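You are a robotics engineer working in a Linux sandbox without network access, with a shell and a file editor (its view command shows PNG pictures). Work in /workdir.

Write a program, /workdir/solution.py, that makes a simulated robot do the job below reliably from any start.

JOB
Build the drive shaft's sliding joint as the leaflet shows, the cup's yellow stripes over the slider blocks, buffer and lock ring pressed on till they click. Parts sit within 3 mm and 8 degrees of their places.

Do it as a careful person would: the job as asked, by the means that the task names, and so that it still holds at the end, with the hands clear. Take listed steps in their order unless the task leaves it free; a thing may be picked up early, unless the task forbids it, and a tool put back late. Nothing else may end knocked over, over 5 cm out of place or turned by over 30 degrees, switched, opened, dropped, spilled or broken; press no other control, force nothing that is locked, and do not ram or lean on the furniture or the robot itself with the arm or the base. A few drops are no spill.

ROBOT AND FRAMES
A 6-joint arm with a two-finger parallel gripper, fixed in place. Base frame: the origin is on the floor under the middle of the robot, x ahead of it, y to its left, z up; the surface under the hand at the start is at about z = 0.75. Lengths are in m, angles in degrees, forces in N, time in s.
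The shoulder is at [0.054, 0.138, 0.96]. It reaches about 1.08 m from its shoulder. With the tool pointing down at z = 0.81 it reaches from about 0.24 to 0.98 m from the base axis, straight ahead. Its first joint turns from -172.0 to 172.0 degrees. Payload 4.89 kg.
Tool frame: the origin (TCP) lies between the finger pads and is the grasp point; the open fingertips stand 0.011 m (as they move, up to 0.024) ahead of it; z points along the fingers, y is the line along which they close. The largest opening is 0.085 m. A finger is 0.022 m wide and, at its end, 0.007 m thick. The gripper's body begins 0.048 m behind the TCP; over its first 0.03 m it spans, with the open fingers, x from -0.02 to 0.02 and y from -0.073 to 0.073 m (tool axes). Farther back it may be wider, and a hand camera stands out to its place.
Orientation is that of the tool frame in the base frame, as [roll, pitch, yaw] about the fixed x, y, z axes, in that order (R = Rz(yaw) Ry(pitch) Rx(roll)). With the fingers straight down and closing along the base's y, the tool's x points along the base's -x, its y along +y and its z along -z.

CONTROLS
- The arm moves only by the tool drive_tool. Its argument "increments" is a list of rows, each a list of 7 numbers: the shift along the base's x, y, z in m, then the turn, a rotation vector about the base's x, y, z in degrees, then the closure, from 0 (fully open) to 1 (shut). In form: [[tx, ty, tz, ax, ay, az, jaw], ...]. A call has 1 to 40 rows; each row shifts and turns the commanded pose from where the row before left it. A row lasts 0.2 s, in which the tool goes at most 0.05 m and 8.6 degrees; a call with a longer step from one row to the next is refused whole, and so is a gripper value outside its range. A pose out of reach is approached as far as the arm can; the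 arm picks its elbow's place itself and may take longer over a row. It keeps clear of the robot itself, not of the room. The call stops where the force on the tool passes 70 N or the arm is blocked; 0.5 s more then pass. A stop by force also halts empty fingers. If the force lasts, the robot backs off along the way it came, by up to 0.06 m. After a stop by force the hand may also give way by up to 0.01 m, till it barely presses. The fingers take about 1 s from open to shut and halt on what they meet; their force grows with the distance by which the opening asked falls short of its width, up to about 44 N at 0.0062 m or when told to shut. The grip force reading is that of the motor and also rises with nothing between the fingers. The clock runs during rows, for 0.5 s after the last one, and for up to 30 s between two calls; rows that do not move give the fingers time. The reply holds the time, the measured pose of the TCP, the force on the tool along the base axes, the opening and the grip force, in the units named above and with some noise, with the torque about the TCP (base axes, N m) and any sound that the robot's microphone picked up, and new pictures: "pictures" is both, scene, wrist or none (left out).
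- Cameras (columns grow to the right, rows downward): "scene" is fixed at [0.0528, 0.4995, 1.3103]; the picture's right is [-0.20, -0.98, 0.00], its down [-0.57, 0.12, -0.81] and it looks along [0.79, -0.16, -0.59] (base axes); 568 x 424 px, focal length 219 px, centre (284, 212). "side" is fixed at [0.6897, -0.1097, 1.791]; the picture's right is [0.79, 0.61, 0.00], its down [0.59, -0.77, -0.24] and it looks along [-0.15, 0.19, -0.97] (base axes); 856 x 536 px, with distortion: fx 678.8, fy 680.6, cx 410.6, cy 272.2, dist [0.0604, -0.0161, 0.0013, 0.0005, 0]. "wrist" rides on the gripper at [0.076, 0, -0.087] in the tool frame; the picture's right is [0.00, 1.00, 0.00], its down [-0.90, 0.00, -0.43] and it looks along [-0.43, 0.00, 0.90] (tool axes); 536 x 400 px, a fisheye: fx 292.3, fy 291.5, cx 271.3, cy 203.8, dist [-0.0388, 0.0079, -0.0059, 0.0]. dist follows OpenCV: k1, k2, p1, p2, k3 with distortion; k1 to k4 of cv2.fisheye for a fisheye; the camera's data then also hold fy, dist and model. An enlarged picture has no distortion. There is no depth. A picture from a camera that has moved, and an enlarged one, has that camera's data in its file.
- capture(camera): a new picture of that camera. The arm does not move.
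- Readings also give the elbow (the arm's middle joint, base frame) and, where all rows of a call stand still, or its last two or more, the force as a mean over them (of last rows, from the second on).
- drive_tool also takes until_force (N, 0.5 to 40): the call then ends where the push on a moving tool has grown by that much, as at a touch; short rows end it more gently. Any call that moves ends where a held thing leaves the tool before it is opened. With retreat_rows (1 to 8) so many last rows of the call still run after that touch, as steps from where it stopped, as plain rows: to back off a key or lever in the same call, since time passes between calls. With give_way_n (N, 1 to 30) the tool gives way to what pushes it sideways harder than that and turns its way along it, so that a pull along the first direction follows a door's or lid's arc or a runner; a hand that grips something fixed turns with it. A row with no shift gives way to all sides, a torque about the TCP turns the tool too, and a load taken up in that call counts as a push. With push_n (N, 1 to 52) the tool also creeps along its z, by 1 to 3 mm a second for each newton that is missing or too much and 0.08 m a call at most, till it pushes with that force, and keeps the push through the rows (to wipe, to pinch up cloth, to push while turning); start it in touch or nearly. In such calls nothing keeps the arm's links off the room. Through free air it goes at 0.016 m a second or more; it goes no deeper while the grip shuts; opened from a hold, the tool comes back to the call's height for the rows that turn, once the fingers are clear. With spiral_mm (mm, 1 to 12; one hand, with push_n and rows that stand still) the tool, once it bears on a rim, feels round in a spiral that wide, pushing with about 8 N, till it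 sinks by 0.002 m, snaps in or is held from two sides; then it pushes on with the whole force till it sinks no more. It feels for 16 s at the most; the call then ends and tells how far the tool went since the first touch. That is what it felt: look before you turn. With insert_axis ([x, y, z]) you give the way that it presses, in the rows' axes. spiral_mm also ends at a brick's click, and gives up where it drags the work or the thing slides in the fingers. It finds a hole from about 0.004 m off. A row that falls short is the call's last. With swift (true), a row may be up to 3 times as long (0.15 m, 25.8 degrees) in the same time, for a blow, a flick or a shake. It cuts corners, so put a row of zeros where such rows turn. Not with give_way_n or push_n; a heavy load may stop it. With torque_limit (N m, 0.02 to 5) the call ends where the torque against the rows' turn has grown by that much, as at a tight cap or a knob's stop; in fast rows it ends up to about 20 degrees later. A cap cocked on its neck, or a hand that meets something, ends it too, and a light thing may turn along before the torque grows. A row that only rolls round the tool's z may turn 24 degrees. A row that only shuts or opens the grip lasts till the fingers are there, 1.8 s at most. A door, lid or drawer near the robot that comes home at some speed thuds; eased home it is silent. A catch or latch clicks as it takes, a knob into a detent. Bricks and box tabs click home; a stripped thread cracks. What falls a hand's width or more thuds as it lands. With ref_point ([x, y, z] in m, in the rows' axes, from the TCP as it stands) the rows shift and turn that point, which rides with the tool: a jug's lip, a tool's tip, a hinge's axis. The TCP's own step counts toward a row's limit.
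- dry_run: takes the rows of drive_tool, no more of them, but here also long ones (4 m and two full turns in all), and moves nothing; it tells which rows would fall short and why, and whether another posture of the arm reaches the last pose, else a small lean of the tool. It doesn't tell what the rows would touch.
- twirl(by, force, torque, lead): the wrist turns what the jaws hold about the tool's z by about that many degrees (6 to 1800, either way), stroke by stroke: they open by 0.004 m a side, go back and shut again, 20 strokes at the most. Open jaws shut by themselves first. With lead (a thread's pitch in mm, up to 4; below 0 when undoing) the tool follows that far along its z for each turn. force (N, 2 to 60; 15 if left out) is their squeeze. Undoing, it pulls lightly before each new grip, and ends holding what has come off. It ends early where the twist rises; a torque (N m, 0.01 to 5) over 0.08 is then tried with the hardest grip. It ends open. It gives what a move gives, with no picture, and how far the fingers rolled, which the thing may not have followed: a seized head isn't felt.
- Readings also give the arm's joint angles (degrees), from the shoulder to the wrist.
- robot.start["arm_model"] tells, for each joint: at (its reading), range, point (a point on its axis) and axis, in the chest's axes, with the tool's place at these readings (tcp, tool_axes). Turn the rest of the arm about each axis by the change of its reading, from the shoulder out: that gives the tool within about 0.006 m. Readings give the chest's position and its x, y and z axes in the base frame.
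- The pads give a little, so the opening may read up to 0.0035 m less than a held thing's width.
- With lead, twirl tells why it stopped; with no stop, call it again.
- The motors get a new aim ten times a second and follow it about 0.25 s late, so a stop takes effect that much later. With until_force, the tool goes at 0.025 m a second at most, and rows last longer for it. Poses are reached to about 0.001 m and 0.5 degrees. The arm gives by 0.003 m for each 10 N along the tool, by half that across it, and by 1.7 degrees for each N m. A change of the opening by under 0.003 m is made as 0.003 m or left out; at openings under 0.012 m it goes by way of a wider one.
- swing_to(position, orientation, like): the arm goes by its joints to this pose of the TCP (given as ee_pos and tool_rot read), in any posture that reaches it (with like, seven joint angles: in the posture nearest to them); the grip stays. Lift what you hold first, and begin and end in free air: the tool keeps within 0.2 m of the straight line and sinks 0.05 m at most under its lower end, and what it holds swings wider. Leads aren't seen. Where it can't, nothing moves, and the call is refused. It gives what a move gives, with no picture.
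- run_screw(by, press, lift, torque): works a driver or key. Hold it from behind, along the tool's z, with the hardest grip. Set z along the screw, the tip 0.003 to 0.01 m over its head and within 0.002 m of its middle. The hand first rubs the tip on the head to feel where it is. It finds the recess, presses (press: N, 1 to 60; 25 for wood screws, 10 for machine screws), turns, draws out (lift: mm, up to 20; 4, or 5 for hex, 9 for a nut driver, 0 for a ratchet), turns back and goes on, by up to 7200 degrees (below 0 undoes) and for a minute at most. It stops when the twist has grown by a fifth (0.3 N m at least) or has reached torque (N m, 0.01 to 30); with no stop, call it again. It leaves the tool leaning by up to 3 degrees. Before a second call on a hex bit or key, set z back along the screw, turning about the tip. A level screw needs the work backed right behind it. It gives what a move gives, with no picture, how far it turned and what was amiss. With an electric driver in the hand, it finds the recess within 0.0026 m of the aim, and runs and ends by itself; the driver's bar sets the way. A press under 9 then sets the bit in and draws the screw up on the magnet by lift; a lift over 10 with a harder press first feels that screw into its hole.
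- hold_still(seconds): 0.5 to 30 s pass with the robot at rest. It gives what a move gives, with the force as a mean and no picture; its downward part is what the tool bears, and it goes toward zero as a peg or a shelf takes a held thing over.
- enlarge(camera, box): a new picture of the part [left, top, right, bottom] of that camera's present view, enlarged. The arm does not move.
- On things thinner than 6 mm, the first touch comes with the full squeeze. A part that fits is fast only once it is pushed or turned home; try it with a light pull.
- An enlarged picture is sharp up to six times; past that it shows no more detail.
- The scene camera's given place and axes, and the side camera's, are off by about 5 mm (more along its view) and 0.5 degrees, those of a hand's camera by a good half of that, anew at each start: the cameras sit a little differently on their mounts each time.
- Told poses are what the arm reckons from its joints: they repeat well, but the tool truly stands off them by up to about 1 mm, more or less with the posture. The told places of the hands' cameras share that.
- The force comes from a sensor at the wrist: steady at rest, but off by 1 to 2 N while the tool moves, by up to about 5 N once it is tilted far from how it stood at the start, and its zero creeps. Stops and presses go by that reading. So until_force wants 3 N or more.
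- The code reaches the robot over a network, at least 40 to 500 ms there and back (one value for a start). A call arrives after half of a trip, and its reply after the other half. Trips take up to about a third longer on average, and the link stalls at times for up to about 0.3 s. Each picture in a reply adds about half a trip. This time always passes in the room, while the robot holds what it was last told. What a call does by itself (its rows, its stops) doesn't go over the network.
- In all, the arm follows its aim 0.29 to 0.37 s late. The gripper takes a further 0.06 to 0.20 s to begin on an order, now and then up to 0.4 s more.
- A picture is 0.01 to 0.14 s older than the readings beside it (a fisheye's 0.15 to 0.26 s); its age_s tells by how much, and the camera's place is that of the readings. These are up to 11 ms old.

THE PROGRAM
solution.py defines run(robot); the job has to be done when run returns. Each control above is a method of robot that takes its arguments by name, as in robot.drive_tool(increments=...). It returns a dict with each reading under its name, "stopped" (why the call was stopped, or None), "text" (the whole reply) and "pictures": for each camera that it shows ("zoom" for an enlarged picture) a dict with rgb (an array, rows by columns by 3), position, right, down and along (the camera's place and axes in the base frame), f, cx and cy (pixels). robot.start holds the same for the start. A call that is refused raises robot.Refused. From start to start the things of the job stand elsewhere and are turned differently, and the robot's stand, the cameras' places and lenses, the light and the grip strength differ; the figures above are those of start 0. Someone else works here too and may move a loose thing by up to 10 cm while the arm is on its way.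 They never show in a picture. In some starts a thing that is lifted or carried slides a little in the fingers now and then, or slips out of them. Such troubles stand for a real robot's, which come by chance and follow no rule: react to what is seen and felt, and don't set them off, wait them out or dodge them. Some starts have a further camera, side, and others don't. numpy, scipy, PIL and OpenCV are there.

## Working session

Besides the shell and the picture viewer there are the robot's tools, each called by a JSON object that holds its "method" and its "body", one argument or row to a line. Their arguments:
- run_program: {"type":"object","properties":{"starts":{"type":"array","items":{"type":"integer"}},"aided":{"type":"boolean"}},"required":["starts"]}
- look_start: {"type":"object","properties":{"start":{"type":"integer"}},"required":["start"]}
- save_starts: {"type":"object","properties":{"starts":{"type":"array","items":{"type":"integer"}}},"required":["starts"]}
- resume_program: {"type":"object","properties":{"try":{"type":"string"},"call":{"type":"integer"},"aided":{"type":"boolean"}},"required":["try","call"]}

Start 0 reads:
time_s: 0.0
ee_pos: [0.5388, 0.1541, 1.0783]
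tool_rot: [180.0, 0.0, 180.0]
ft_force: [0.0, 0.0, 0.0]
torque: [0.0, 0.0, 0.0]
gripper_width: 0.0853
gripper_force: 0.1
joint angles: [2.4, -0.2, 0.0, 99.7, 99.5, 90.0, 2.4]
elbow: [0.0581, 0.007, 1.3851]
chest position: [-0.0001, -0.0, 0.96]
chest axes: [[1.0, 0.0, 0.0], [0.0, 1.0, 0.0], [0.0, 0.0, 1.0]]
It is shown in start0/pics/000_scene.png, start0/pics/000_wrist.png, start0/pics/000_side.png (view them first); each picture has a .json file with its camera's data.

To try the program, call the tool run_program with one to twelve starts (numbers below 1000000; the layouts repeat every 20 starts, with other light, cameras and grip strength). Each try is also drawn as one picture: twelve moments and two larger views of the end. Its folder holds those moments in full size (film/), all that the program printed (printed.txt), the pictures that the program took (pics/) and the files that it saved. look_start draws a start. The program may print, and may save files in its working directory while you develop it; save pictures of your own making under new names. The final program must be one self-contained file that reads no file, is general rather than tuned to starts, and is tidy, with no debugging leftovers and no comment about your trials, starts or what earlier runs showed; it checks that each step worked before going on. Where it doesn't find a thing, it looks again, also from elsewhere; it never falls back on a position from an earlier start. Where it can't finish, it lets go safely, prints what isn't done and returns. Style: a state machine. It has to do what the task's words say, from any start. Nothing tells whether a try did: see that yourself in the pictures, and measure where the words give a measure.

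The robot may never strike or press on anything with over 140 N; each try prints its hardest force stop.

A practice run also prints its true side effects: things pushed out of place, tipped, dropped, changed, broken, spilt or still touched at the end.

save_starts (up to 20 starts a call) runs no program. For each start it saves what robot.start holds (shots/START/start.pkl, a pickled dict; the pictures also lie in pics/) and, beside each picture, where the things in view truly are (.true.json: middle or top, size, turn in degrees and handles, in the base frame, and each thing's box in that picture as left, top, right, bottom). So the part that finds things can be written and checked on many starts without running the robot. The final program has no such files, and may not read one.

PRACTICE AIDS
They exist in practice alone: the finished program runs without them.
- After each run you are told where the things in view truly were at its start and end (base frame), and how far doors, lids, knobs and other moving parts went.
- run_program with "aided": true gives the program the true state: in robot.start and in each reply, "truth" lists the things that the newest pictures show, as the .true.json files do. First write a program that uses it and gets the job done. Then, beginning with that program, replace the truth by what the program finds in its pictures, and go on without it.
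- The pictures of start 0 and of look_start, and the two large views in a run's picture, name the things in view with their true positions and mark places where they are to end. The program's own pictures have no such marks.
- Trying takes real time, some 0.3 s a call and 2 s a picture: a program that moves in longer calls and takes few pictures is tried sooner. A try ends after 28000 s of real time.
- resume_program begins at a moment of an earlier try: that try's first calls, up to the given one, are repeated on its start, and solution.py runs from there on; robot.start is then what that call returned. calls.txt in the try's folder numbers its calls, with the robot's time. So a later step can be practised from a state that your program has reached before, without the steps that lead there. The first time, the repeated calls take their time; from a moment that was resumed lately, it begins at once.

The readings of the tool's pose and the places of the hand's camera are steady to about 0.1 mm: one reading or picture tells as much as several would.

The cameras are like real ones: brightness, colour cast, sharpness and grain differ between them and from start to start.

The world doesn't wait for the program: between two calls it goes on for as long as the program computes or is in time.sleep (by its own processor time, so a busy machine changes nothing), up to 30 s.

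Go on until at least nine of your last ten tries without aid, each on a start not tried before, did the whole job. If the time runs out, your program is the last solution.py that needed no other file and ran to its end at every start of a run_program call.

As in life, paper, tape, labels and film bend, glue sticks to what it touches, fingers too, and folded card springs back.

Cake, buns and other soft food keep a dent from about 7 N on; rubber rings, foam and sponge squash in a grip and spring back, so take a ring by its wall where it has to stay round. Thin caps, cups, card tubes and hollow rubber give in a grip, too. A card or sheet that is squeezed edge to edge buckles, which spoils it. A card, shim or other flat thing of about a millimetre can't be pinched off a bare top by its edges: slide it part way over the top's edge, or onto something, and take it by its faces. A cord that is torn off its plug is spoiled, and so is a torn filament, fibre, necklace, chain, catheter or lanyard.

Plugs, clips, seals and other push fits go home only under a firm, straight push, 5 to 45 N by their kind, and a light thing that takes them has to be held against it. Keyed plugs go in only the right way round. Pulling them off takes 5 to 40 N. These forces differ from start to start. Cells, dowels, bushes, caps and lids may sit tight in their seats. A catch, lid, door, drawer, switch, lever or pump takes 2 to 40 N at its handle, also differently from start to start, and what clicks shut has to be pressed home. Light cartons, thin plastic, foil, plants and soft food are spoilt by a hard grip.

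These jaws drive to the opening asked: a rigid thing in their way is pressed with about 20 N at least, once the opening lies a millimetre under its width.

```bash
cd /workdir; ls -laR . | head -50; for f in start0/pics/*.json; do echo $f; cat $f; echo; done; nproc; free -g; python3 -c "import cv2, numpy, scipy; print(cv2.__version__, numpy.__version__, scipy.__version__)"
```

```text
.:
total 16
drwxr-xr-x  4 agent agent 4096 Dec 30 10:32 .
drwxr-xr-x 22 root  root  4096 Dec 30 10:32 ..
drwxr-xr-x  2 agent agent 4096 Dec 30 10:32 pics
drwxr-xr-x  3 agent agent 4096 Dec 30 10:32 start0

./pics:
total 8
drwxr-xr-x 2 agent agent 4096 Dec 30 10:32 .
drwxr-xr-x 4 agent agent 4096 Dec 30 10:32 ..

./start0:
total 12
drwxr-xr-x 3 agent agent 4096 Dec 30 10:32 .
drwxr-xr-x 4 agent agent 4096 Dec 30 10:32 ..
drwxr-xr-x 2 agent agent 4096 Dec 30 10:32 pics

./start0/pics:
total 1200
drwxr-xr-x 2 agent agent   4096 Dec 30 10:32 .
drwxr-xr-x 3 agent agent   4096 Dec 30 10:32 ..
-rw-r--r-- 1 agent agent    199 Jan  1  1970 000_scene.json
-rw-r--r-- 1 agent agent 330141 Jan  1  1970 000_scene.png
-rw-r--r-- 1 agent agent    275 Jan  1  1970 000_side.json
-rw-r--r-- 1 agent agent 586873 Jan  1  1970 000_side.png
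-rw-r--r-- 1 agent agent    266 Jan  1  1970 000_wrist.json
-rw-r--r-- 1 agent agent 284218 Jan  1  1970 000_wrist.png
start0/pics/000_scene.json
{"position": [0.0528, 0.4995, 1.3103], "right": [-0.1973, -0.9803, 0.0], "down": [-0.5742, 0.1156, -0.8105], "along": [0.7946, -0.1599, -0.5857], "f": 218.9, "cx": 284.0, "cy": 212.0, "age_s": 0.086}
start0/pics/000_side.json
{"position": [0.6897, -0.1097, 1.791], "right": [0.7914, 0.6113, 0.0], "down": [0.5929, -0.7676, -0.2436], "along": [-0.1489, 0.1928, -0.9699], "f": 678.8, "cx": 410.6, "cy": 272.2, "fy": 680.6, "dist": [0.0604, -0.0161, 0.0013, 0.0005, 0], "model": "radial", "age_s": 0.088}
start0/pics/000_wrist.json
{"position": [0.4621, 0.1551, 1.1645], "right": [-0.0004, 1.0, 0.0], "down": [0.9023, 0.0004, 0.4311], "along": [0.4311, 0.0002, -0.9023], "f": 292.3, "cx": 271.3, "cy": 203.8, "fy": 291.5, "dist": [-0.0388, 0.0079, -0.0059, 0.0], "model": "fisheye", "age_s": 0.246}
2
               total        used        free      shared  buff/cache   available
Mem:               3           0           3           0           0           3
Swap:              0           0           0
4.12.0 2.3.5 1.16.1
```

View /workdir/start0/pics/000_scene.png

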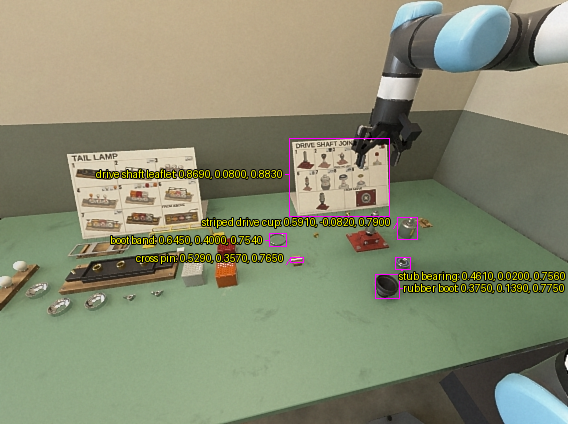

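View /workdir/start0/pics/000_wrist.png

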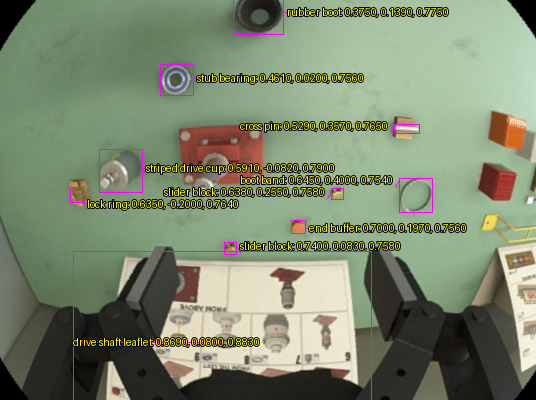

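View /workdir/start0/pics/000_side.png

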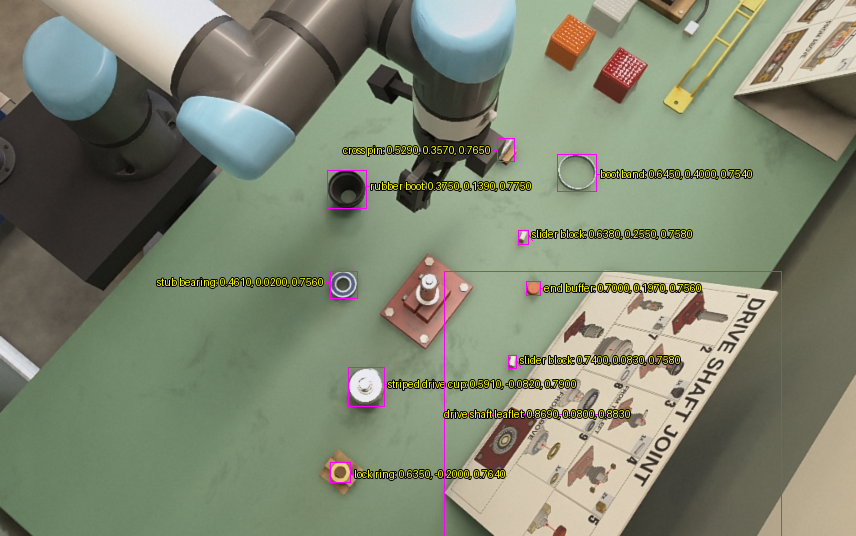

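```bash
cd /workdir; cat > solution.py <<'EOF'
import numpy as np, pickle
from PIL import Image
def run(robot):
    s = robot.start
    print({k:(v if k not in('pictures',) else list(v)) for k,v in s.items()})
    r = robot.enlarge(camera="scene", box=[280,130,400,225])
    print(r['text'])
    print({k:v for k,v in r['pictures']['zoom'].items() if k!='rgb'}, r['pictures']['zoom']['rgb'].shape)
    r = robot.enlarge(camera="side", box=[440,260,790,536])
    r = robot.enlarge(camera="wrist", box=[170,110,280,210])
    r = robot.enlarge(camera="scene", box=[335,195,435,275])
EOF
```

```text
(no output)
```

{"method": "run_program", "body": {
  "starts": [0],
  "aided": true
}}

```text
start 0: the program ran to its end; ended at 1 s after 4 calls; force stops 0; side effects: none; picture: runs/001_start0/film.png
truly, at the start (base frame, m): rubber boot middle [0.375, 0.139, 0.775], turned 18.0 degrees; cross pin middle [0.529, 0.357, 0.765], turned -89.0 degrees; slider block middle [0.638, 0.255, 0.758], turned 17.0 degrees; slider block middle [0.74, 0.083, 0.758], turned -155.0 degrees; striped drive cup middle [0.591, -0.082, 0.79], turned 2.0 degrees; boot band middle [0.645, 0.4, 0.754], turned -159.0 degrees; stub bearing middle [0.461, 0.02, 0.756], turned 88.0 degrees; end buffer middle [0.7, 0.197, 0.756], turned -51.0 degrees; lock ring middle [0.635, -0.2, 0.764], turned -90.0 degrees; drive shaft leaflet middle [0.869, 0.08, 0.883], turned -90.0 degrees
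truly, at the end (base frame, m): rubber boot middle [0.375, 0.139, 0.775], turned 18.0 degrees; cross pin middle [0.529, 0.357, 0.765], turned -89.0 degrees; slider block middle [0.638, 0.255, 0.758], turned 17.0 degrees; slider block middle [0.74, 0.083, 0.758], turned -155.0 degrees; striped drive cup middle [0.591, -0.082, 0.79], turned 2.0 degrees; boot band middle [0.645, 0.4, 0.754], turned -159.0 degrees; stub bearing middle [0.461, 0.02, 0.756], turned 88.0 degrees; end buffer middle [0.7, 0.197, 0.756], turned -51.0 degrees; lock ring middle [0.635, -0.2, 0.764], turned -90.0 degrees; drive shaft leaflet middle [0.869, 0.08, 0.883], turned -90.0 degrees
, [0.0, 0.0, 1.0]], 'truth': [{'name': 'rubber boot', 'centre': [0.375, 0.139, 0.775], 'size': [0.06, 0.06, 0.049], 'yaw': 18.0, 'tilt': 0, 'foot_top_z': [0.75, 0.799]}, {'name': 'cross pin', 'centre': [0.529, 0.357, 0.765], 'size': [0.04, 0.01, 0.01], 'yaw': -89.0, 'tilt': 11, 'foot_top_z': [0.759, 0.771]}, {'name': 'slider block', 'centre': [0.638, 0.255, 0.758], 'size': [0.008, 0.017, 0.017], 'yaw': 17.0, 'tilt': 0, 'foot_top_z': [0.75, 0.767]}, {'name': 'slider block', 'centre': [0.74, 0.083, 0.758], 'size': [0.008, 0.017, 0.017], 'yaw': -155.0, 'tilt': 0, 'foot_top_z': [0.75, 0.767]}, {'name': 'striped drive cup', 'centre': [0.591, -0.082, 0.79], 'size': [0.052, 0.052, 0.08], 'yaw': 2.0, 'tilt': 0, 'foot_top_z': [0.75, 0.83]}, {'name': 'boot band', 'centre': [0.645, 0.4, 0.754], 'size': [0.061, 0.061, 0.009], 'yaw': -159.0, 'tilt': 0, 'foot_top_z': [0.75, 0.759]}, {'name': 'stub bearing', 'centre': [0.461, 0.02, 0.756], 'size': [0.042, 0.042, 0.012], 'yaw': 88.0, 'tilt': 0, 'foot_top_z': [0.75, 0.762]}, {'name': 'end buffer', 'centre': [0.7, 0.197, 0.756], 'size': [0.02, 0.02, 0.012], 'yaw': -51.0, 'tilt':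 0, 'foot_top_z': [0.75, 0.762]}, {'name': 'lock ring', 'centre': [0.635, -0.2, 0.764], 'size': [0.028, 0.028, 0.004], 'yaw': -90.0, 'tilt': 0, 'foot_top_z': [0.762, 0.766]}, {'name': 'drive shaft leaflet', 'centre': [0.869, 0.08, 0.883], 'size': [0.42, 0.193, 0.265], 'yaw': -90.0, 'tilt': 0, 'foot_top_z': [0.75, 1.015]}], 'pictures': ['scene', 'wrist', 'side'], 'arm_model': {'at': [2.4, -0.21, 0.0, 99.71, 99.49, 90.01, 2.41], 'range': [[-170.0, 170.0], [-95.0, 112.0], [0.0, 0.0], [2.0, 164.0], [-66.0, 273.0], [-170.0, 170.0], [-175.0, 175.0]], 'point': [[0.06, 0.0, 0.0], [0.0542, 0.1379, 0.0], [0.0542, 0.1379, 0.0], [0.0581, 0.0069, 0.425], [0.4444, 0.0231, 0.3603], [0.4391, 0.15, 0.3603], [0.539, 0.1542, 0.2603]], 'axis': [[0.0, 0.0, 1.0], [-0.0418, 0.9991, 0.0], [0.0, 0.0, 0.0], [-0.0418, 0.9991, 0.0], [0.0418, -0.9991, 0.0], [-0.9991, -0.0418, 0.0001], [-0.0001, -0.0001, -1.0]], 'slides': [False, False, False, False, False, False, False], 'tcp': [0.539, 0.1542, 0.1183], 'tool_axes': [[-1.0, 0.0003, 0.0001], [0.0003, 1.0, -0.0001], [-0.0001, -0.0001, -1.0]]}}
4.46 times; it has an f, cx and cy of its own
{'position': array([0.0528, 0.4995, 1.3103]), 'right': array([-0.1973, -0.9803,  0.    ]), 'down': array([-0.5742,  0.1156, -0.8105]), 'along': array([ 0.7946, -0.1599, -0.5857]), 'f': 976.9, 'cx': 34.1, 'cy': 366.0, 'age_s': 0.093} (424, 568, 3)
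```

{"method": "save_starts", "body": {
  "starts": [0,1,2,3,4,5,6,7,8,9,10,11,12,13,14,15,16,17,18,19]
}}

```text
shots/0: start.pkl, pics/000_scene.true.json, pics/000_wrist.true.json, pics/000_side.true.json
shots/1: start.pkl, pics/000_scene.true.json, pics/000_wrist.true.json, pics/000_side.true.json
shots/2: start.pkl, pics/000_scene.true.json, pics/000_wrist.true.json, pics/000_side.true.json
shots/3: start.pkl, pics/000_scene.true.json, pics/000_wrist.true.json, pics/000_side.true.json
shots/4: start.pkl, pics/000_scene.true.json, pics/000_wrist.true.json, pics/000_side.true.json
shots/5: start.pkl, pics/000_scene.true.json, pics/000_wrist.true.json, pics/000_side.true.json
shots/6: start.pkl, pics/000_scene.true.json, pics/000_wrist.true.json, pics/000_side.true.json
shots/7: start.pkl, pics/000_scene.true.json, pics/000_wrist.true.json, pics/000_side.true.json
shots/8: start.pkl, pics/000_scene.true.json, pics/000_wrist.true.json, pics/000_side.true.json
shots/9: start.pkl, pics/000_scene.true.json, pics/000_wrist.true.json, pics/000_side.true.json
shots/10: start.pkl, pics/000_scene.true.json, pics/000_wrist.true.json, pics/000_side.true.json
shots/11: start.pkl, pics/000_scene.true.json, pics/000_wrist.true.json, pics/000_side.true.json
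shots/12: start.pkl, pics/000_scene.true.json, pics/000_wrist.true.json, pics/000_side.true.json
shots/13: start.pkl, pics/000_scene.true.json, pics/000_wrist.true.json, pics/000_side.true.json
shots/14: start.pkl, pics/000_scene.true.json, pics/000_wrist.true.json, pics/000_side.true.json
shots/15: start.pkl, pics/000_scene.true.json, pics/000_wrist.true.json, pics/000_side.true.json
shots/16: start.pkl, pics/000_scene.true.json, pics/000_wrist.true.json, pics/000_side.true.json
shots/17: start.pkl, pics/000_scene.true.json, pics/000_wrist.true.json, pics/000_side.true.json
shots/18: start.pkl, pics/000_scene.true.json, pics/000_wrist.true.json, pics/000_side.true.json
shots/19: start.pkl, pics/000_scene.true.json, pics/000_wrist.true.json, pics/000_side.true.json
```

```bash
cd /workdir; ls -R runs/001_start0 | head -50; cat runs/001_start0/calls.txt; head -c 2500 runs/001_start0/printed.txt; echo; cat shots/0/pics/000_wrist.true.json; ls shots/*/pics/*side.png
```

```text
runs/001_start0:
calls.txt
film
film.png
pics
printed.txt
solution.py

runs/001_start0/film:
00_0s.png
01_0s.png
02_0s.png
03_0s.png
04_0s.png
05_0s.png
06_1s.png
07_1s.png
08_1s.png
09_1s.png
10_1s.png
11_1s.png

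runs/001_start0/pics:
000_scene.json
000_scene.png
000_side.json
000_side.png
000_wrist.json
000_wrist.png
001_zoom.json
001_zoom.png
002_zoom.json
002_zoom.png
003_zoom.json
003_zoom.png
004_zoom.json
004_zoom.png
1 0.1 s enlarge
2 0.4 s enlarge
3 0.7 s enlarge
4 1.0 s enlarge
{'stopped': None, 'text': 'time_s: 0.0\nee_pos: [0.5388, 0.1541, 1.0783]\ntool_rot: [180.0, 0.0, 180.0]\nft_force: [0.0, 0.0, 0.0]\ntorque: [0.0, 0.0, 0.0]\ngripper_width: 0.0853\ngripper_force: 0.1\njoint angles: [2.4, -0.2, 0.0, 99.7, 99.5, 90.0, 2.4]\nelbow: [0.0581, 0.007, 1.3851]\nchest position: [-0.0001, -0.0, 0.96]\nchest axes: [[1.0, 0.0, 0.0], [0.0, 1.0, 0.0], [0.0, 0.0, 1.0]]', 'time_s': 0.0, 'ee_pos': [0.5388, 0.1541, 1.0783], 'tool_rot': [180.0, 0.0, 180.0], 'ft_force': [0.0, 0.0, 0.0], 'torque': [0.0, 0.0, 0.0], 'gripper_width': 0.0853, 'gripper_force': 0.1, 'joint angles': [2.4, -0.2, 0.0, 99.7, 99.5, 90.0, 2.4], 'elbow': [0.0581, 0.007, 1.3851], 'chest position': [-0.0001, -0.0, 0.96], 'chest axes': [[1.0, 0.0, 0.0], [0.0, 1.0, 0.0], [0.0, 0.0, 1.0]], 'truth': [{'name': 'rubber boot', 'centre': [0.375, 0.139, 0.775], 'size': [0.06, 0.06, 0.049], 'yaw': 18.0, 'tilt': 0, 'foot_top_z': [0.75, 0.799]}, {'name': 'cross pin', 'centre': [0.529, 0.357, 0.765], 'size': [0.04, 0.01, 0.01], 'yaw': -89.0, 'tilt': 11, 'foot_top_z': [0.759, 0.771]}, {'name': 'slider block', 'centre': [0.638, 0.255, 0.758], 'size': [0.008, 0.017, 0.017], 'yaw': 17.0, 'tilt': 0, 'foot_top_z': [0.75, 0.767]}, {'name': 'slider block', 'centre': [0.74, 0.083, 0.758], 'size': [0.008, 0.017, 0.017], 'yaw': -155.0, 'tilt': 0, 'foot_top_z': [0.75, 0.767]}, {'name': 'striped drive cup', 'centre': [0.591, -0.082, 0.79], 'size': [0.052, 0.052, 0.08], 'yaw': 2.0, 'tilt': 0, 'foot_top_z': [0.75, 0.83]}, {'name': 'boot band',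 'centre': [0.645, 0.4, 0.754], 'size': [0.061, 0.061, 0.009], 'yaw': -159.0, 'tilt': 0, 'foot_top_z': [0.75, 0.759]}, {'name': 'stub bearing', 'centre': [0.461, 0.02, 0.756], 'size': [0.042, 0.042, 0.012], 'yaw': 88.0, 'tilt': 0, 'foot_top_z': [0.75, 0.762]}, {'name': 'end buffer', 'centre': [0.7, 0.197, 0.756], 'size': [0.02, 0.02, 0.012], 'yaw': -51.0, 'tilt': 0, 'foot_top_z': [0.75, 0.762]}, {'name': 'lock ring', 'centre': [0.635, -0.2, 0.764], 'size': [0.028, 0.028, 0.004], 'yaw': -90.0, 'tilt': 0, 'foot_top_z': [0.762, 0.766]}, {'name': 'drive shaft leaflet', 'centre': [0.869, 0.08, 0.883], 'size': [0.42, 0.193, 0.265], 'yaw': -90.0, 'tilt': 0, 'foot_top_z': [0.75, 1.015]}], 'pictures': ['scene', 'wrist', 'side'], 'arm_model': {'at': [2.4, -0.21, 0.0, 99.71, 99.49, 90.01, 2.41], 'range': [[-170.0, 170.0], [-95.0, 112.0], [0.0, 0.0], [2.0, 164.0], [-66.0, 273.0], [-170.0, 170.0], [-175.0, 175.0]], 'point': [[0.06, 0.0, 0.0], [0.0542, 0.1379, 0.0], [0.0542, 0.1
{"time_s": 0.0, "things": [{"name": "rubber boot", "centre": [0.375, 0.139, 0.775], "size": [0.06, 0.06, 0.049], "yaw": 18.0, "tilt": 0, "foot_top_z": [0.75, 0.799], "box": [233, -9, 283, 34]}, {"name": "cross pin", "centre": [0.529, 0.357, 0.765], "size": [0.04, 0.01, 0.01], "yaw": -89.0, "tilt": 11, "foot_top_z": [0.759, 0.771], "box": [394, 124, 419, 133]}, {"name": "slider block", "centre": [0.638, 0.255, 0.758], "size": [0.008, 0.017, 0.017], "yaw": 17.0, "tilt": 0, "foot_top_z": [0.75, 0.767], "box": [331, 188, 343, 199]}, {"name": "slider block", "centre": [0.74, 0.083, 0.758], "size": [0.008, 0.017, 0.017], "yaw": -155.0, "tilt": 0, "foot_top_z": [0.75, 0.767], "box": [224, 242, 236, 254]}, {"name": "striped drive cup", "centre": [0.591, -0.082, 0.79], "size": [0.052, 0.052, 0.08], "yaw": 2.0, "tilt":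 0, "foot_top_z": [0.75, 0.83], "box": [99, 149, 142, 192]}, {"name": "boot band", "centre": [0.645, 0.4, 0.754], "size": [0.061, 0.061, 0.009], "yaw": -159.0, "tilt": 0, "foot_top_z": [0.75, 0.759], "box": [399, 178, 432, 212]}, {"name": "stub bearing", "centre": [0.461, 0.02, 0.756], "size": [0.042, 0.042, 0.012], "yaw": 88.0, "tilt": 0, "foot_top_z": [0.75, 0.762], "box": [160, 64, 193, 95]}, {"name": "end buffer", "centre": [0.7, 0.197, 0.756], "size": [0.02, 0.02, 0.012], "yaw": -51.0, "tilt": 0, "foot_top_z": [0.75, 0.762], "box": [291, 220, 305, 233]}, {"name": "lock ring", "centre": [0.635, -0.2, 0.764], "size": [0.028, 0.028, 0.004], "yaw": -90.0, "tilt": 0, "foot_top_z": [0.762, 0.766], "box": [70, 187, 83, 202]}, {"name": "drive shaft leaflet", "centre": [0.869, 0.08, 0.883], "size": [0.42, 0.193, 0.265], "yaw": -90.0, "tilt": 0, "foot_top_z": [0.75, 1.015], "box": [73, 251, 371, 428]}]}shots/0/pics/000_side.png
shots/1/pics/000_side.png
shots/10/pics/000_side.png
shots/11/pics/000_side.png
shots/12/pics/000_side.png
shots/13/pics/000_side.png
shots/14/pics/000_side.png
shots/15/pics/000_side.png
shots/16/pics/000_side.png
shots/17/pics/000_side.png
shots/18/pics/000_side.png
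shots/19/pics/000_side.png
shots/2/pics/000_side.png
shots/3/pics/000_side.png
shots/4/pics/000_side.png
shots/5/pics/000_side.png
shots/6/pics/000_side.png
shots/7/pics/000_side.png
shots/8/pics/000_side.png
shots/9/pics/000_side.png
```

View /workdir/runs/001_start0/pics/001_zoom.png

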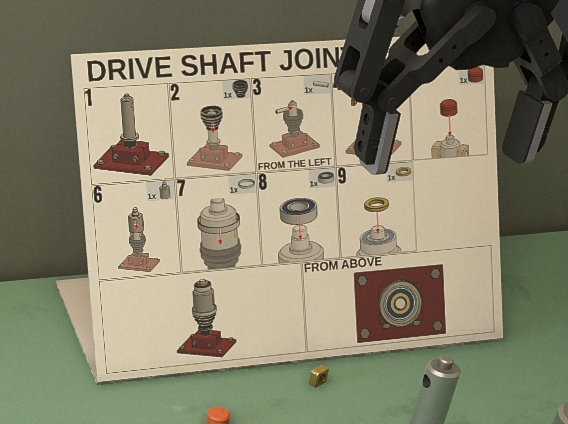

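View /workdir/runs/001_start0/pics/002_zoom.png

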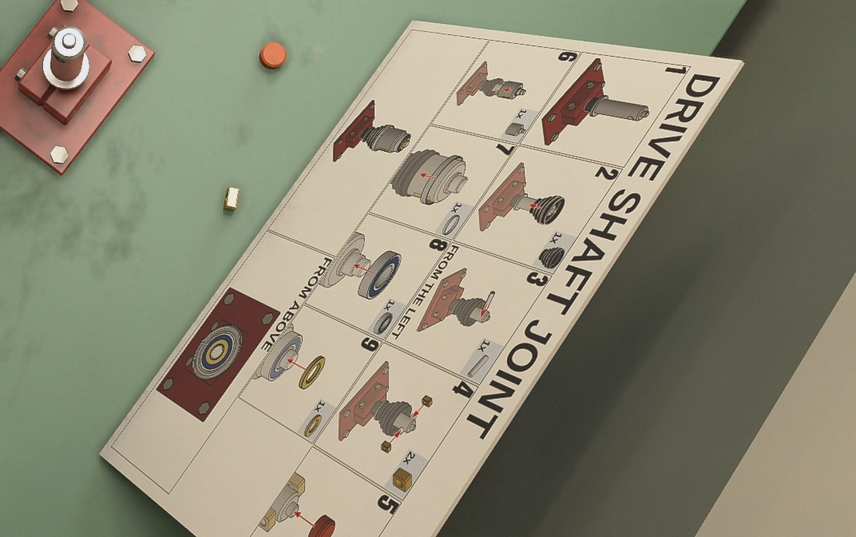

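View /workdir/runs/001_start0/pics/003_zoom.png

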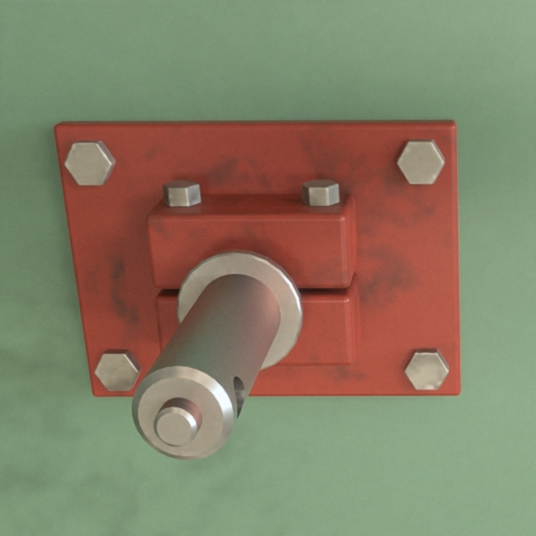

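View /workdir/runs/001_start0/pics/004_zoom.png

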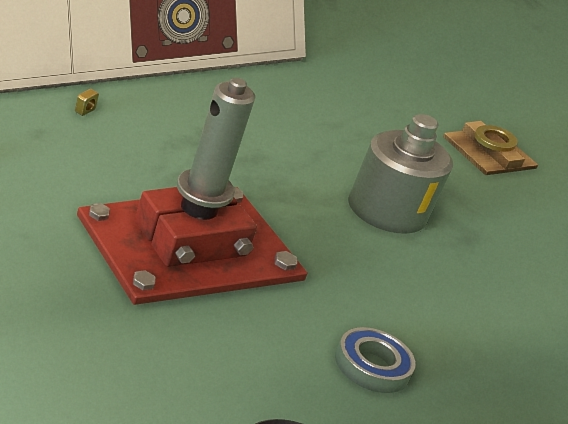

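```bash
cd /workdir; cat > /tmp/lay.py <<'EOF'
import pickle, json, numpy as np
from PIL import Image
for i in range(20):
    s = pickle.load(open(f'shots/{i}/start.pkl','rb'))
    th={}
    for c in ['scene','wrist','side']:
        for t in json.load(open(f'shots/{i}/pics/000_{c}.true.json'))['things']:
            th[(t['name'],tuple(t['centre']))]=t
    print(i, s['ee_pos'], s['tool_rot'], s['chest position'], list(s['pictures']), s['joint angles'])
    for k,t in th.items(): print('    ',t['name'],t['centre'],t['size'],t['yaw'],t['tilt'],t['foot_top_z'])
ims=[Image.open(f'shots/{i}/pics/000_wrist.png') for i in range(20)]
W,H=ims[0].size
for b in range(2):
    m=Image.new('RGB',(W*3,H*4))
    for j in range(10):
        m.paste(ims[b*10+j],((j%3)*W,(j//3)*H))
    m.save(f'/tmp/m{b}.png')
EOF
python3 /tmp/lay.py | head -70
```

```text
0 [0.5388, 0.1541, 1.0783] [180.0, 0.0, 180.0] [-0.0001, -0.0, 0.96] ['scene', 'wrist', 'side'] [2.4, -0.2, 0.0, 99.7, 99.5, 90.0, 2.4]
     rubber boot [0.375, 0.139, 0.775] [0.06, 0.06, 0.049] 18.0 0 [0.75, 0.799]
     cross pin [0.529, 0.357, 0.765] [0.04, 0.01, 0.01] -89.0 11 [0.759, 0.771]
     slider block [0.638, 0.255, 0.758] [0.008, 0.017, 0.017] 17.0 0 [0.75, 0.767]
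     slider block [0.74, 0.083, 0.758] [0.008, 0.017, 0.017] -155.0 0 [0.75, 0.767]
     striped drive cup [0.591, -0.082, 0.79] [0.052, 0.052, 0.08] 2.0 0 [0.75, 0.83]
     boot band [0.645, 0.4, 0.754] [0.061, 0.061, 0.009] -159.0 0 [0.75, 0.759]
     stub bearing [0.461, 0.02, 0.756] [0.042, 0.042, 0.012] 88.0 0 [0.75, 0.762]
     end buffer [0.7, 0.197, 0.756] [0.02, 0.02, 0.012] -51.0 0 [0.75, 0.762]
     lock ring [0.635, -0.2, 0.764] [0.028, 0.028, 0.004] -90.0 0 [0.762, 0.766]
     drive shaft leaflet [0.869, 0.08, 0.883] [0.42, 0.193, 0.265] -90.0 0 [0.75, 1.015]
1 [0.3648, 0.4036, 1.1222] [180.0, 0.0, 180.0] [0.0002, -0.0001, 0.9598] ['scene', 'wrist', 'side'] [37.5, -0.5, 0.0, 93.6, 93.1, 90.0, 37.5]
     rubber boot [0.784, 0.519, 0.775] [0.06, 0.06, 0.049] -80.0 0 [0.75, 0.799]
     cross pin [0.531, 0.455, 0.765] [0.04, 0.01, 0.01] -90.0 9 [0.759, 0.771]
     slider block [0.527, 0.314, 0.758] [0.008, 0.017, 0.017] -121.0 0 [0.75, 0.767]
     slider block [0.411, 0.442, 0.758] [0.008, 0.017, 0.017] 44.0 0 [0.75, 0.767]
     striped drive cup [0.439, 0.187, 0.79] [0.052, 0.052, 0.08] 29.0 0 [0.75, 0.83]
     boot band [0.697, 0.394, 0.754] [0.061, 0.061, 0.009] -112.0 0 [0.75, 0.759]
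     stub bearing [0.374, 0.042, 0.756] [0.042, 0.042, 0.012] -79.0 0 [0.75, 0.762]
     end buffer [0.401, 0.305, 0.756] [0.02, 0.02, 0.012] -132.0 0 [0.75, 0.762]
     lock ring [0.635, -0.1, 0.764] [0.028, 0.028, 0.004] -90.0 0 [0.762, 0.766]
2 [0.2461, -0.4323, 1.1474] [180.0, 0.0, 180.0] [0.0002, 0.0001, 0.9599] ['scene', 'wrist', 'side'] [-83.3, -5.5, 0.0, 94.6, 89.1, 90.0, -83.3]
     rubber boot [0.776, -0.15, 0.775] [0.06, 0.06, 0.049] 131.0 0 [0.75, 0.799]
     cross pin [0.662, -0.23, 0.765] [0.04, 0.01, 0.01] -135.0 9 [0.759, 0.771]
     slider block [0.556, -0.393, 0.758] [0.008, 0.017, 0.017] -109.0 0 [0.75, 0.767]
     slider block [0.533, -0.362, 0.758] [0.008, 0.017, 0.017] -170.0 0 [0.75, 0.767]
     striped drive cup [0.684, -0.407, 0.79] [0.052, 0.052, 0.08] -89.0 0 [0.75, 0.83]
     boot band [0.792, -0.274, 0.754] [0.061, 0.061, 0.009] 172.0 0 [0.75, 0.759]
     stub bearing [0.566, -0.526, 0.756] [0.042, 0.042, 0.012] 145.0 0 [0.75, 0.762]
     end buffer [0.452, -0.556, 0.756] [0.02, 0.02, 0.012] 22.0 0 [0.75, 0.762]
     lock ring [0.343, -0.697, 0.764] [0.028, 0.028, 0.004] -135.0 0 [0.762, 0.766]
3 [0.3558, 0.2917, 1.1048] [180.0, 0.0, 180.0] [-0.0002, 0.0001, 0.96] ['scene', 'wrist', 'side'] [25.8, -13.3, 0.0, 107.2, 93.9, 90.0, 25.8]
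     rubber boot [0.53, 0.218, 0.775] [0.06, 0.06, 0.049] 101.0 0 [0.75, 0.799]
     cross pin [0.531, 0.305, 0.765] [0.04, 0.01, 0.01] -90.0 9 [0.759, 0.771]
     slider block [0.613, 0.144, 0.758] [0.008, 0.017, 0.017] -23.0 0 [0.75, 0.767]
     slider block [0.662, 0.307, 0.758] [0.008, 0.017, 0.017] 27.0 0 [0.75, 0.767]
     striped drive cup [0.662, -0.319, 0.79] [0.052, 0.052, 0.08] 86.0 0 [0.75, 0.83]
     boot band [0.442, 0.333, 0.754] [0.061, 0.061, 0.009] -5.0 0 [0.75, 0.759]
     stub bearing [0.647, -0.07, 0.756] [0.042, 0.042, 0.012] 98.0 0 [0.75, 0.762]
     end buffer [0.514, -0.318, 0.756] [0.02, 0.02, 0.012] 135.0 0 [0.75, 0.762]
     lock ring [0.635, -0.25, 0.764] [0.028, 0.028, 0.004] -90.0 0 [0.762, 0.766]
     amber lens [0.505, 0.525, 0.776] [0.056, 0.056, 0.052] -90.0 0 [0.75, 0.802]
4 [0.4233, -0.1066, 1.0945] [180.0, 0.0, -179.9] [-0.0002, -0.0002, 0.96] ['scene', 'wrist', 'side'] [-37.1, -18.8, 0.0, 112.6, 93.8, 90.0, -37.1]
     rubber boot [0.709, 0.029, 0.775] [0.06, 0.06, 0.049] 100.0 0 [0.75, 0.799]
     cross pin [0.531, 0.305, 0.765] [0.04, 0.01, 0.01] -90.0 9 [0.759, 0.771]
     slider block [0.436, 0.222, 0.758] [0.008, 0.017, 0.017] -79.0 0 [0.75, 0.767]
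     slider block [0.334, 0.281, 0.758] [0.008, 0.017, 0.017] -5.0 0 [0.75, 0.767]
     striped drive cup [0.59, -0.379, 0.79] [0.052, 0.052, 0.08] 169.0 0 [0.75, 0.83]
     boot band [0.581, 0.169, 0.754] [0.061, 0.061, 0.009] 142.0 0 [0.75, 0.759]
     stub bearing [0.516, -0.126, 0.756] [0.042, 0.042, 0.012] 160.0 0 [0.75, 0.762]
     end buffer [0.488, 0.044, 0.756] [0.02, 0.02, 0.012] -90.0 0 [0.75, 0.762]
     lock ring [0.635, -0.25, 0.764] [0.028, 0.028, 0.004] -90.0 0 [0.762, 0.766]
5 [0.5012, 0.2053, 1.1213] [-180.0, 0.0, 180.0] [0.0, 0.0001, 0.9601] ['scene', 'wrist', 'side'] [9.0, -3.2, 0.0, 96.3, 93.1, 90.0, 9.0]
     rubber boot [0.842, 0.36, 0.775] [0.06, 0.06, 0.049] -29.0 0 [0.75, 0.799]
     cross pin [0.681, 0.255, 0.765] [0.04, 0.01, 0.01] -90.0 9 [0.759, 0.771]
     slider block [0.836, 0.187, 0.758] [0.008, 0.017, 0.017] 116.0 0 [0.75, 0.767]
     slider block [0.617, 0.027, 0.758] [0.008, 0.017, 0.017] 93.0 0 [0.75, 0.767]
     striped drive cup [0.639, -0.151, 0.79] [0.052, 0.052, 0.08] 58.0 0 [0.75, 0.83]
     boot band [0.846, -0.038, 0.754] [0.061, 0.061, 0.009] 33.0 0 [0.75, 0.759]
     stub bearing [0.651, -0.233, 0.756] [0.042, 0.042, 0.012] 67.0 0 [0.75, 0.762]
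     end buffer [0.881, -0.194, 0.756] [0.02, 0.02, 0.012] -150.0 0 [0.75, 0.762]
     lock ring [0.785, -0.3, 0.764] [0.028, 0.028, 0.004] -90.0 0 [0.762, 0.766]
6 [0.561, -0.0999, 1.1334] [180.0, 0.0, 180.0] [0.0002, -0.0001, 0.9599] ['scene', 'wrist', 'side'] [-26.5, 0.1, 0.0, 91.3, 91.4, 90.0, -26.5]
     rubber boot [0.591, 0.279, 0.775] [0.06, 0.06, 0.049] -124.0 0 [0.75, 0.799]
     cross pin [0.531, 0.405, 0.765] [0.04, 0.01, 0.01] -90.0 9 [0.759, 0.771]
     slider block [0.657, 0.443, 0.758] [0.008, 0.017, 0.017] -148.0 0 [0.75, 0.767]
     slider block [0.703, 0.533, 0.758] [0.008, 0.017, 0.017] -73.0 0 [0.75, 0.767]
     striped drive cup [0.39, -0.207, 0.79] [0.052, 0.052, 0.08] -167.0 0 [0.75, 0.83]
     boot band [0.626, -0.031, 0.754] [0.061, 0.061, 0.009] -41.0 0 [0.75, 0.759]
     stub bearing [0.418, 0.006, 0.756] [0.042, 0.042, 0.012] 51.0 0 [0.75, 0.762]Traceback (most recent call last):
  File "/tmp/lay.py", line 9, in <module>
    print(i, s['ee_pos'], s['tool_rot'], s['chest position'], list(s['pictures']), s['joint angles'])
    ~~~~~^^^^^^^^^^^^^^^^^^^^^^^^^^^^^^^^^^^^^^^^^^^^^^^^^^^^^^^^^^^^^^^^^^^^^^^^^^^^^^^^^^^^^^^^^^^^
BrokenPipeError: [Errno 32] Broken pipe
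```

View /tmp/m0.png

```text
The path /tmp/m0.png does not exist. Please provide a valid path.
```

```bash
cd /workdir; python3 /tmp/lay.py > /tmp/lay.txt; python3 - <<'EOF'
import pickle, json, numpy as np
for i in range(20):
    s = pickle.load(open(f'shots/{i}/start.pkl','rb'))
    th={}
    for c in ['scene','wrist','side']:
        for t in json.load(open(f'shots/{i}/pics/000_{c}.true.json'))['things']:
            th[(t['name'],tuple(t['centre']))]=t
    print(i, np.round(s['ee_pos'],2), ' '.join(f"{t['name'].split()[-1]}({t['centre'][0]:.2f},{t['centre'][1]:.2f}"+(f",{t['yaw']:.0f})" if t['name'] in('cross pin','drive shaft leaflet') else ')') for t in th.values()), {t['foot_top_z'][0] for t in th.values()}, s['pictures']['scene']['position'].round(2))
EOF
```

```text
0 [0.54 0.15 1.08] boot(0.38,0.14) pin(0.53,0.36,-89) block(0.64,0.26) block(0.74,0.08) cup(0.59,-0.08) band(0.65,0.40) bearing(0.46,0.02) buffer(0.70,0.20) ring(0.64,-0.20) leaflet(0.87,0.08,-90) {0.75, 0.759, 0.762} [0.05 0.5  1.31]
1 [0.36 0.4  1.12] boot(0.78,0.52) pin(0.53,0.46,-90) block(0.53,0.31) block(0.41,0.44) cup(0.44,0.19) band(0.70,0.39) bearing(0.37,0.04) buffer(0.40,0.30) ring(0.64,-0.10) {0.75, 0.759, 0.762} [0.05 0.65 1.31]
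2 [ 0.25 -0.43  1.15] boot(0.78,-0.15) pin(0.66,-0.23,-135) block(0.56,-0.39) block(0.53,-0.36) cup(0.68,-0.41) band(0.79,-0.27) bearing(0.57,-0.53) buffer(0.45,-0.56) ring(0.34,-0.70) {0.75, 0.759, 0.762} [ 0.4  -0.65  1.47]
3 [0.36 0.29 1.1 ] boot(0.53,0.22) pin(0.53,0.30,-90) block(0.61,0.14) block(0.66,0.31) cup(0.66,-0.32) band(0.44,0.33) bearing(0.65,-0.07) buffer(0.51,-0.32) ring(0.64,-0.25) lens(0.51,0.53) {0.75, 0.759, 0.762} [0.05 0.5  1.31]
4 [ 0.42 -0.11  1.09] boot(0.71,0.03) pin(0.53,0.30,-90) block(0.44,0.22) block(0.33,0.28) cup(0.59,-0.38) band(0.58,0.17) bearing(0.52,-0.13) buffer(0.49,0.04) ring(0.64,-0.25) {0.75, 0.759, 0.762} [0.22 0.5  1.31]
5 [0.5  0.21 1.12] boot(0.84,0.36) pin(0.68,0.26,-90) block(0.84,0.19) block(0.62,0.03) cup(0.64,-0.15) band(0.85,-0.04) bearing(0.65,-0.23) buffer(0.88,-0.19) ring(0.79,-0.30) {0.75, 0.759, 0.762} [ 0.05 -0.5   1.47]
6 [ 0.56 -0.1   1.13] boot(0.59,0.28) pin(0.53,0.41,-90) block(0.66,0.44) block(0.70,0.53) cup(0.39,-0.21) band(0.63,-0.03) bearing(0.42,0.01) buffer(0.48,-0.09) ring(0.64,-0.15) {0.75, 0.759, 0.762} [0.4  0.5  1.47]
7 [ 0.55 -0.13  1.13] boot(0.57,0.19) pin(0.53,0.30,-90) block(0.67,0.05) block(0.62,0.26) cup(0.31,-0.10) band(0.41,0.04) bearing(0.63,-0.16) buffer(0.63,-0.08) ring(0.64,-0.25) leaflet(0.87,-0.08,-90) {0.75, 0.759, 0.762} [0.22 0.5  1.31]
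8 [0.6  0.16 1.16] boot(0.51,0.24) pin(0.63,0.41,-90) block(0.56,0.12) block(0.71,0.34) cup(0.76,0.03) band(0.77,0.23) bearing(0.58,0.02) buffer(0.67,0.23) ring(0.73,-0.15) {0.75, 0.759, 0.762} [0.4  0.5  1.47]
9 [ 0.55 -0.1   1.12] boot(0.45,0.07) pin(0.53,0.30,-90) block(0.61,0.12) block(0.66,0.34) cup(0.70,0.05) band(0.71,0.20) bearing(0.51,-0.11) buffer(0.66,-0.13) ring(0.64,-0.25) leaflet(0.87,0.03,-90) {0.75, 0.758, 0.762} [0.05 0.5  1.31]
10 [0.5  0.33 1.17] boot(0.69,0.13) pin(0.53,0.35,-90) block(0.65,0.20) block(0.59,0.36) cup(0.60,-0.06) band(0.70,0.44) bearing(0.55,0.24) buffer(0.68,-0.06) ring(0.64,-0.20) {0.75, 0.759, 0.762} [0.05 0.5  1.31]
11 [0.62 0.03 1.12] boot(0.75,0.29) pin(0.53,0.26,-90) block(0.63,0.07) block(0.48,0.12) cup(0.45,-0.17) band(0.48,0.04) bearing(0.73,-0.10) buffer(0.70,-0.02) ring(0.64,-0.30) leaflet(0.87,-0.02,-90) {0.75, 0.759, 0.762} [0.4  0.65 1.47]
12 [0.39 0.32 1.12] boot(0.55,0.06) pin(0.68,0.31,-89) block(0.85,0.29) block(0.82,0.14) cup(0.74,0.17) band(0.64,-0.03) bearing(0.86,0.06) buffer(0.86,0.17) ring(0.79,-0.25) {0.75, 0.759, 0.762} [0.4  0.65 1.47]
13 [ 0.3  -0.31  1.14] boot(0.60,-0.06) pin(0.63,0.30,-90) block(0.64,0.15) block(0.68,0.20) cup(0.62,-0.17) band(0.69,-0.09) bearing(0.79,-0.18) buffer(0.78,-0.07) ring(0.73,-0.25) {0.75, 0.759, 0.762} [0.4  0.65 1.47]
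14 [0.49 0.19 1.15] boot(0.67,0.43) pin(0.58,0.46,-90) block(0.57,0.32) block(0.53,0.17) cup(0.69,0.01) band(0.74,0.19) bearing(0.47,0.19) buffer(0.73,-0.06) ring(0.69,-0.10) {0.75, 0.759, 0.762} [0.22 0.5  1.31]
15 [ 0.44 -0.11  1.09] boot(0.67,0.01) pin(0.53,0.26,-90) block(0.72,0.10) block(0.59,0.30) cup(0.51,-0.41) band(0.54,0.17) bearing(0.72,-0.36) buffer(0.61,0.08) ring(0.64,-0.30) {0.75, 0.759, 0.762} [0.05 0.5  1.47]
16 [ 0.61 -0.15  1.12] boot(0.46,0.20) pin(0.58,0.41,-90) block(0.73,0.12) block(0.61,0.27) cup(0.75,0.06) band(0.42,0.47) bearing(0.52,-0.14) buffer(0.75,0.23) ring(0.69,-0.15) {0.75, 0.759, 0.762} [0.4  0.5  1.47]
17 [0.47 0.17 1.13] boot(0.54,0.28) pin(0.63,0.46,-90) block(0.74,0.29) block(0.77,0.27) cup(0.74,0.04) band(0.90,0.50) bearing(0.63,-0.09) buffer(0.78,-0.04) ring(0.73,-0.10) {0.75, 0.759, 0.762} [0.05 0.65 1.47]
18 [0.45 0.18 1.16] boot(0.71,-0.01) pin(0.58,0.41,-90) block(0.69,0.27) block(0.73,0.26) cup(0.53,0.12) band(0.57,0.27) bearing(0.88,-0.16) buffer(0.77,0.20) ring(0.69,-0.15) {0.75, 0.759, 0.762} [0.05 0.65 1.47]
19 [0.54 0.15 1.1 ] boot(0.44,0.11) pin(0.58,0.35,-90) block(0.70,0.16) block(0.53,0.34) cup(0.74,0.03) band(0.55,0.26) bearing(0.71,-0.06) buffer(0.53,-0.02) ring(0.69,-0.20) leaflet(0.91,0.17,-91) {0.75, 0.759, 0.762} [0.22 0.65 1.47]
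```

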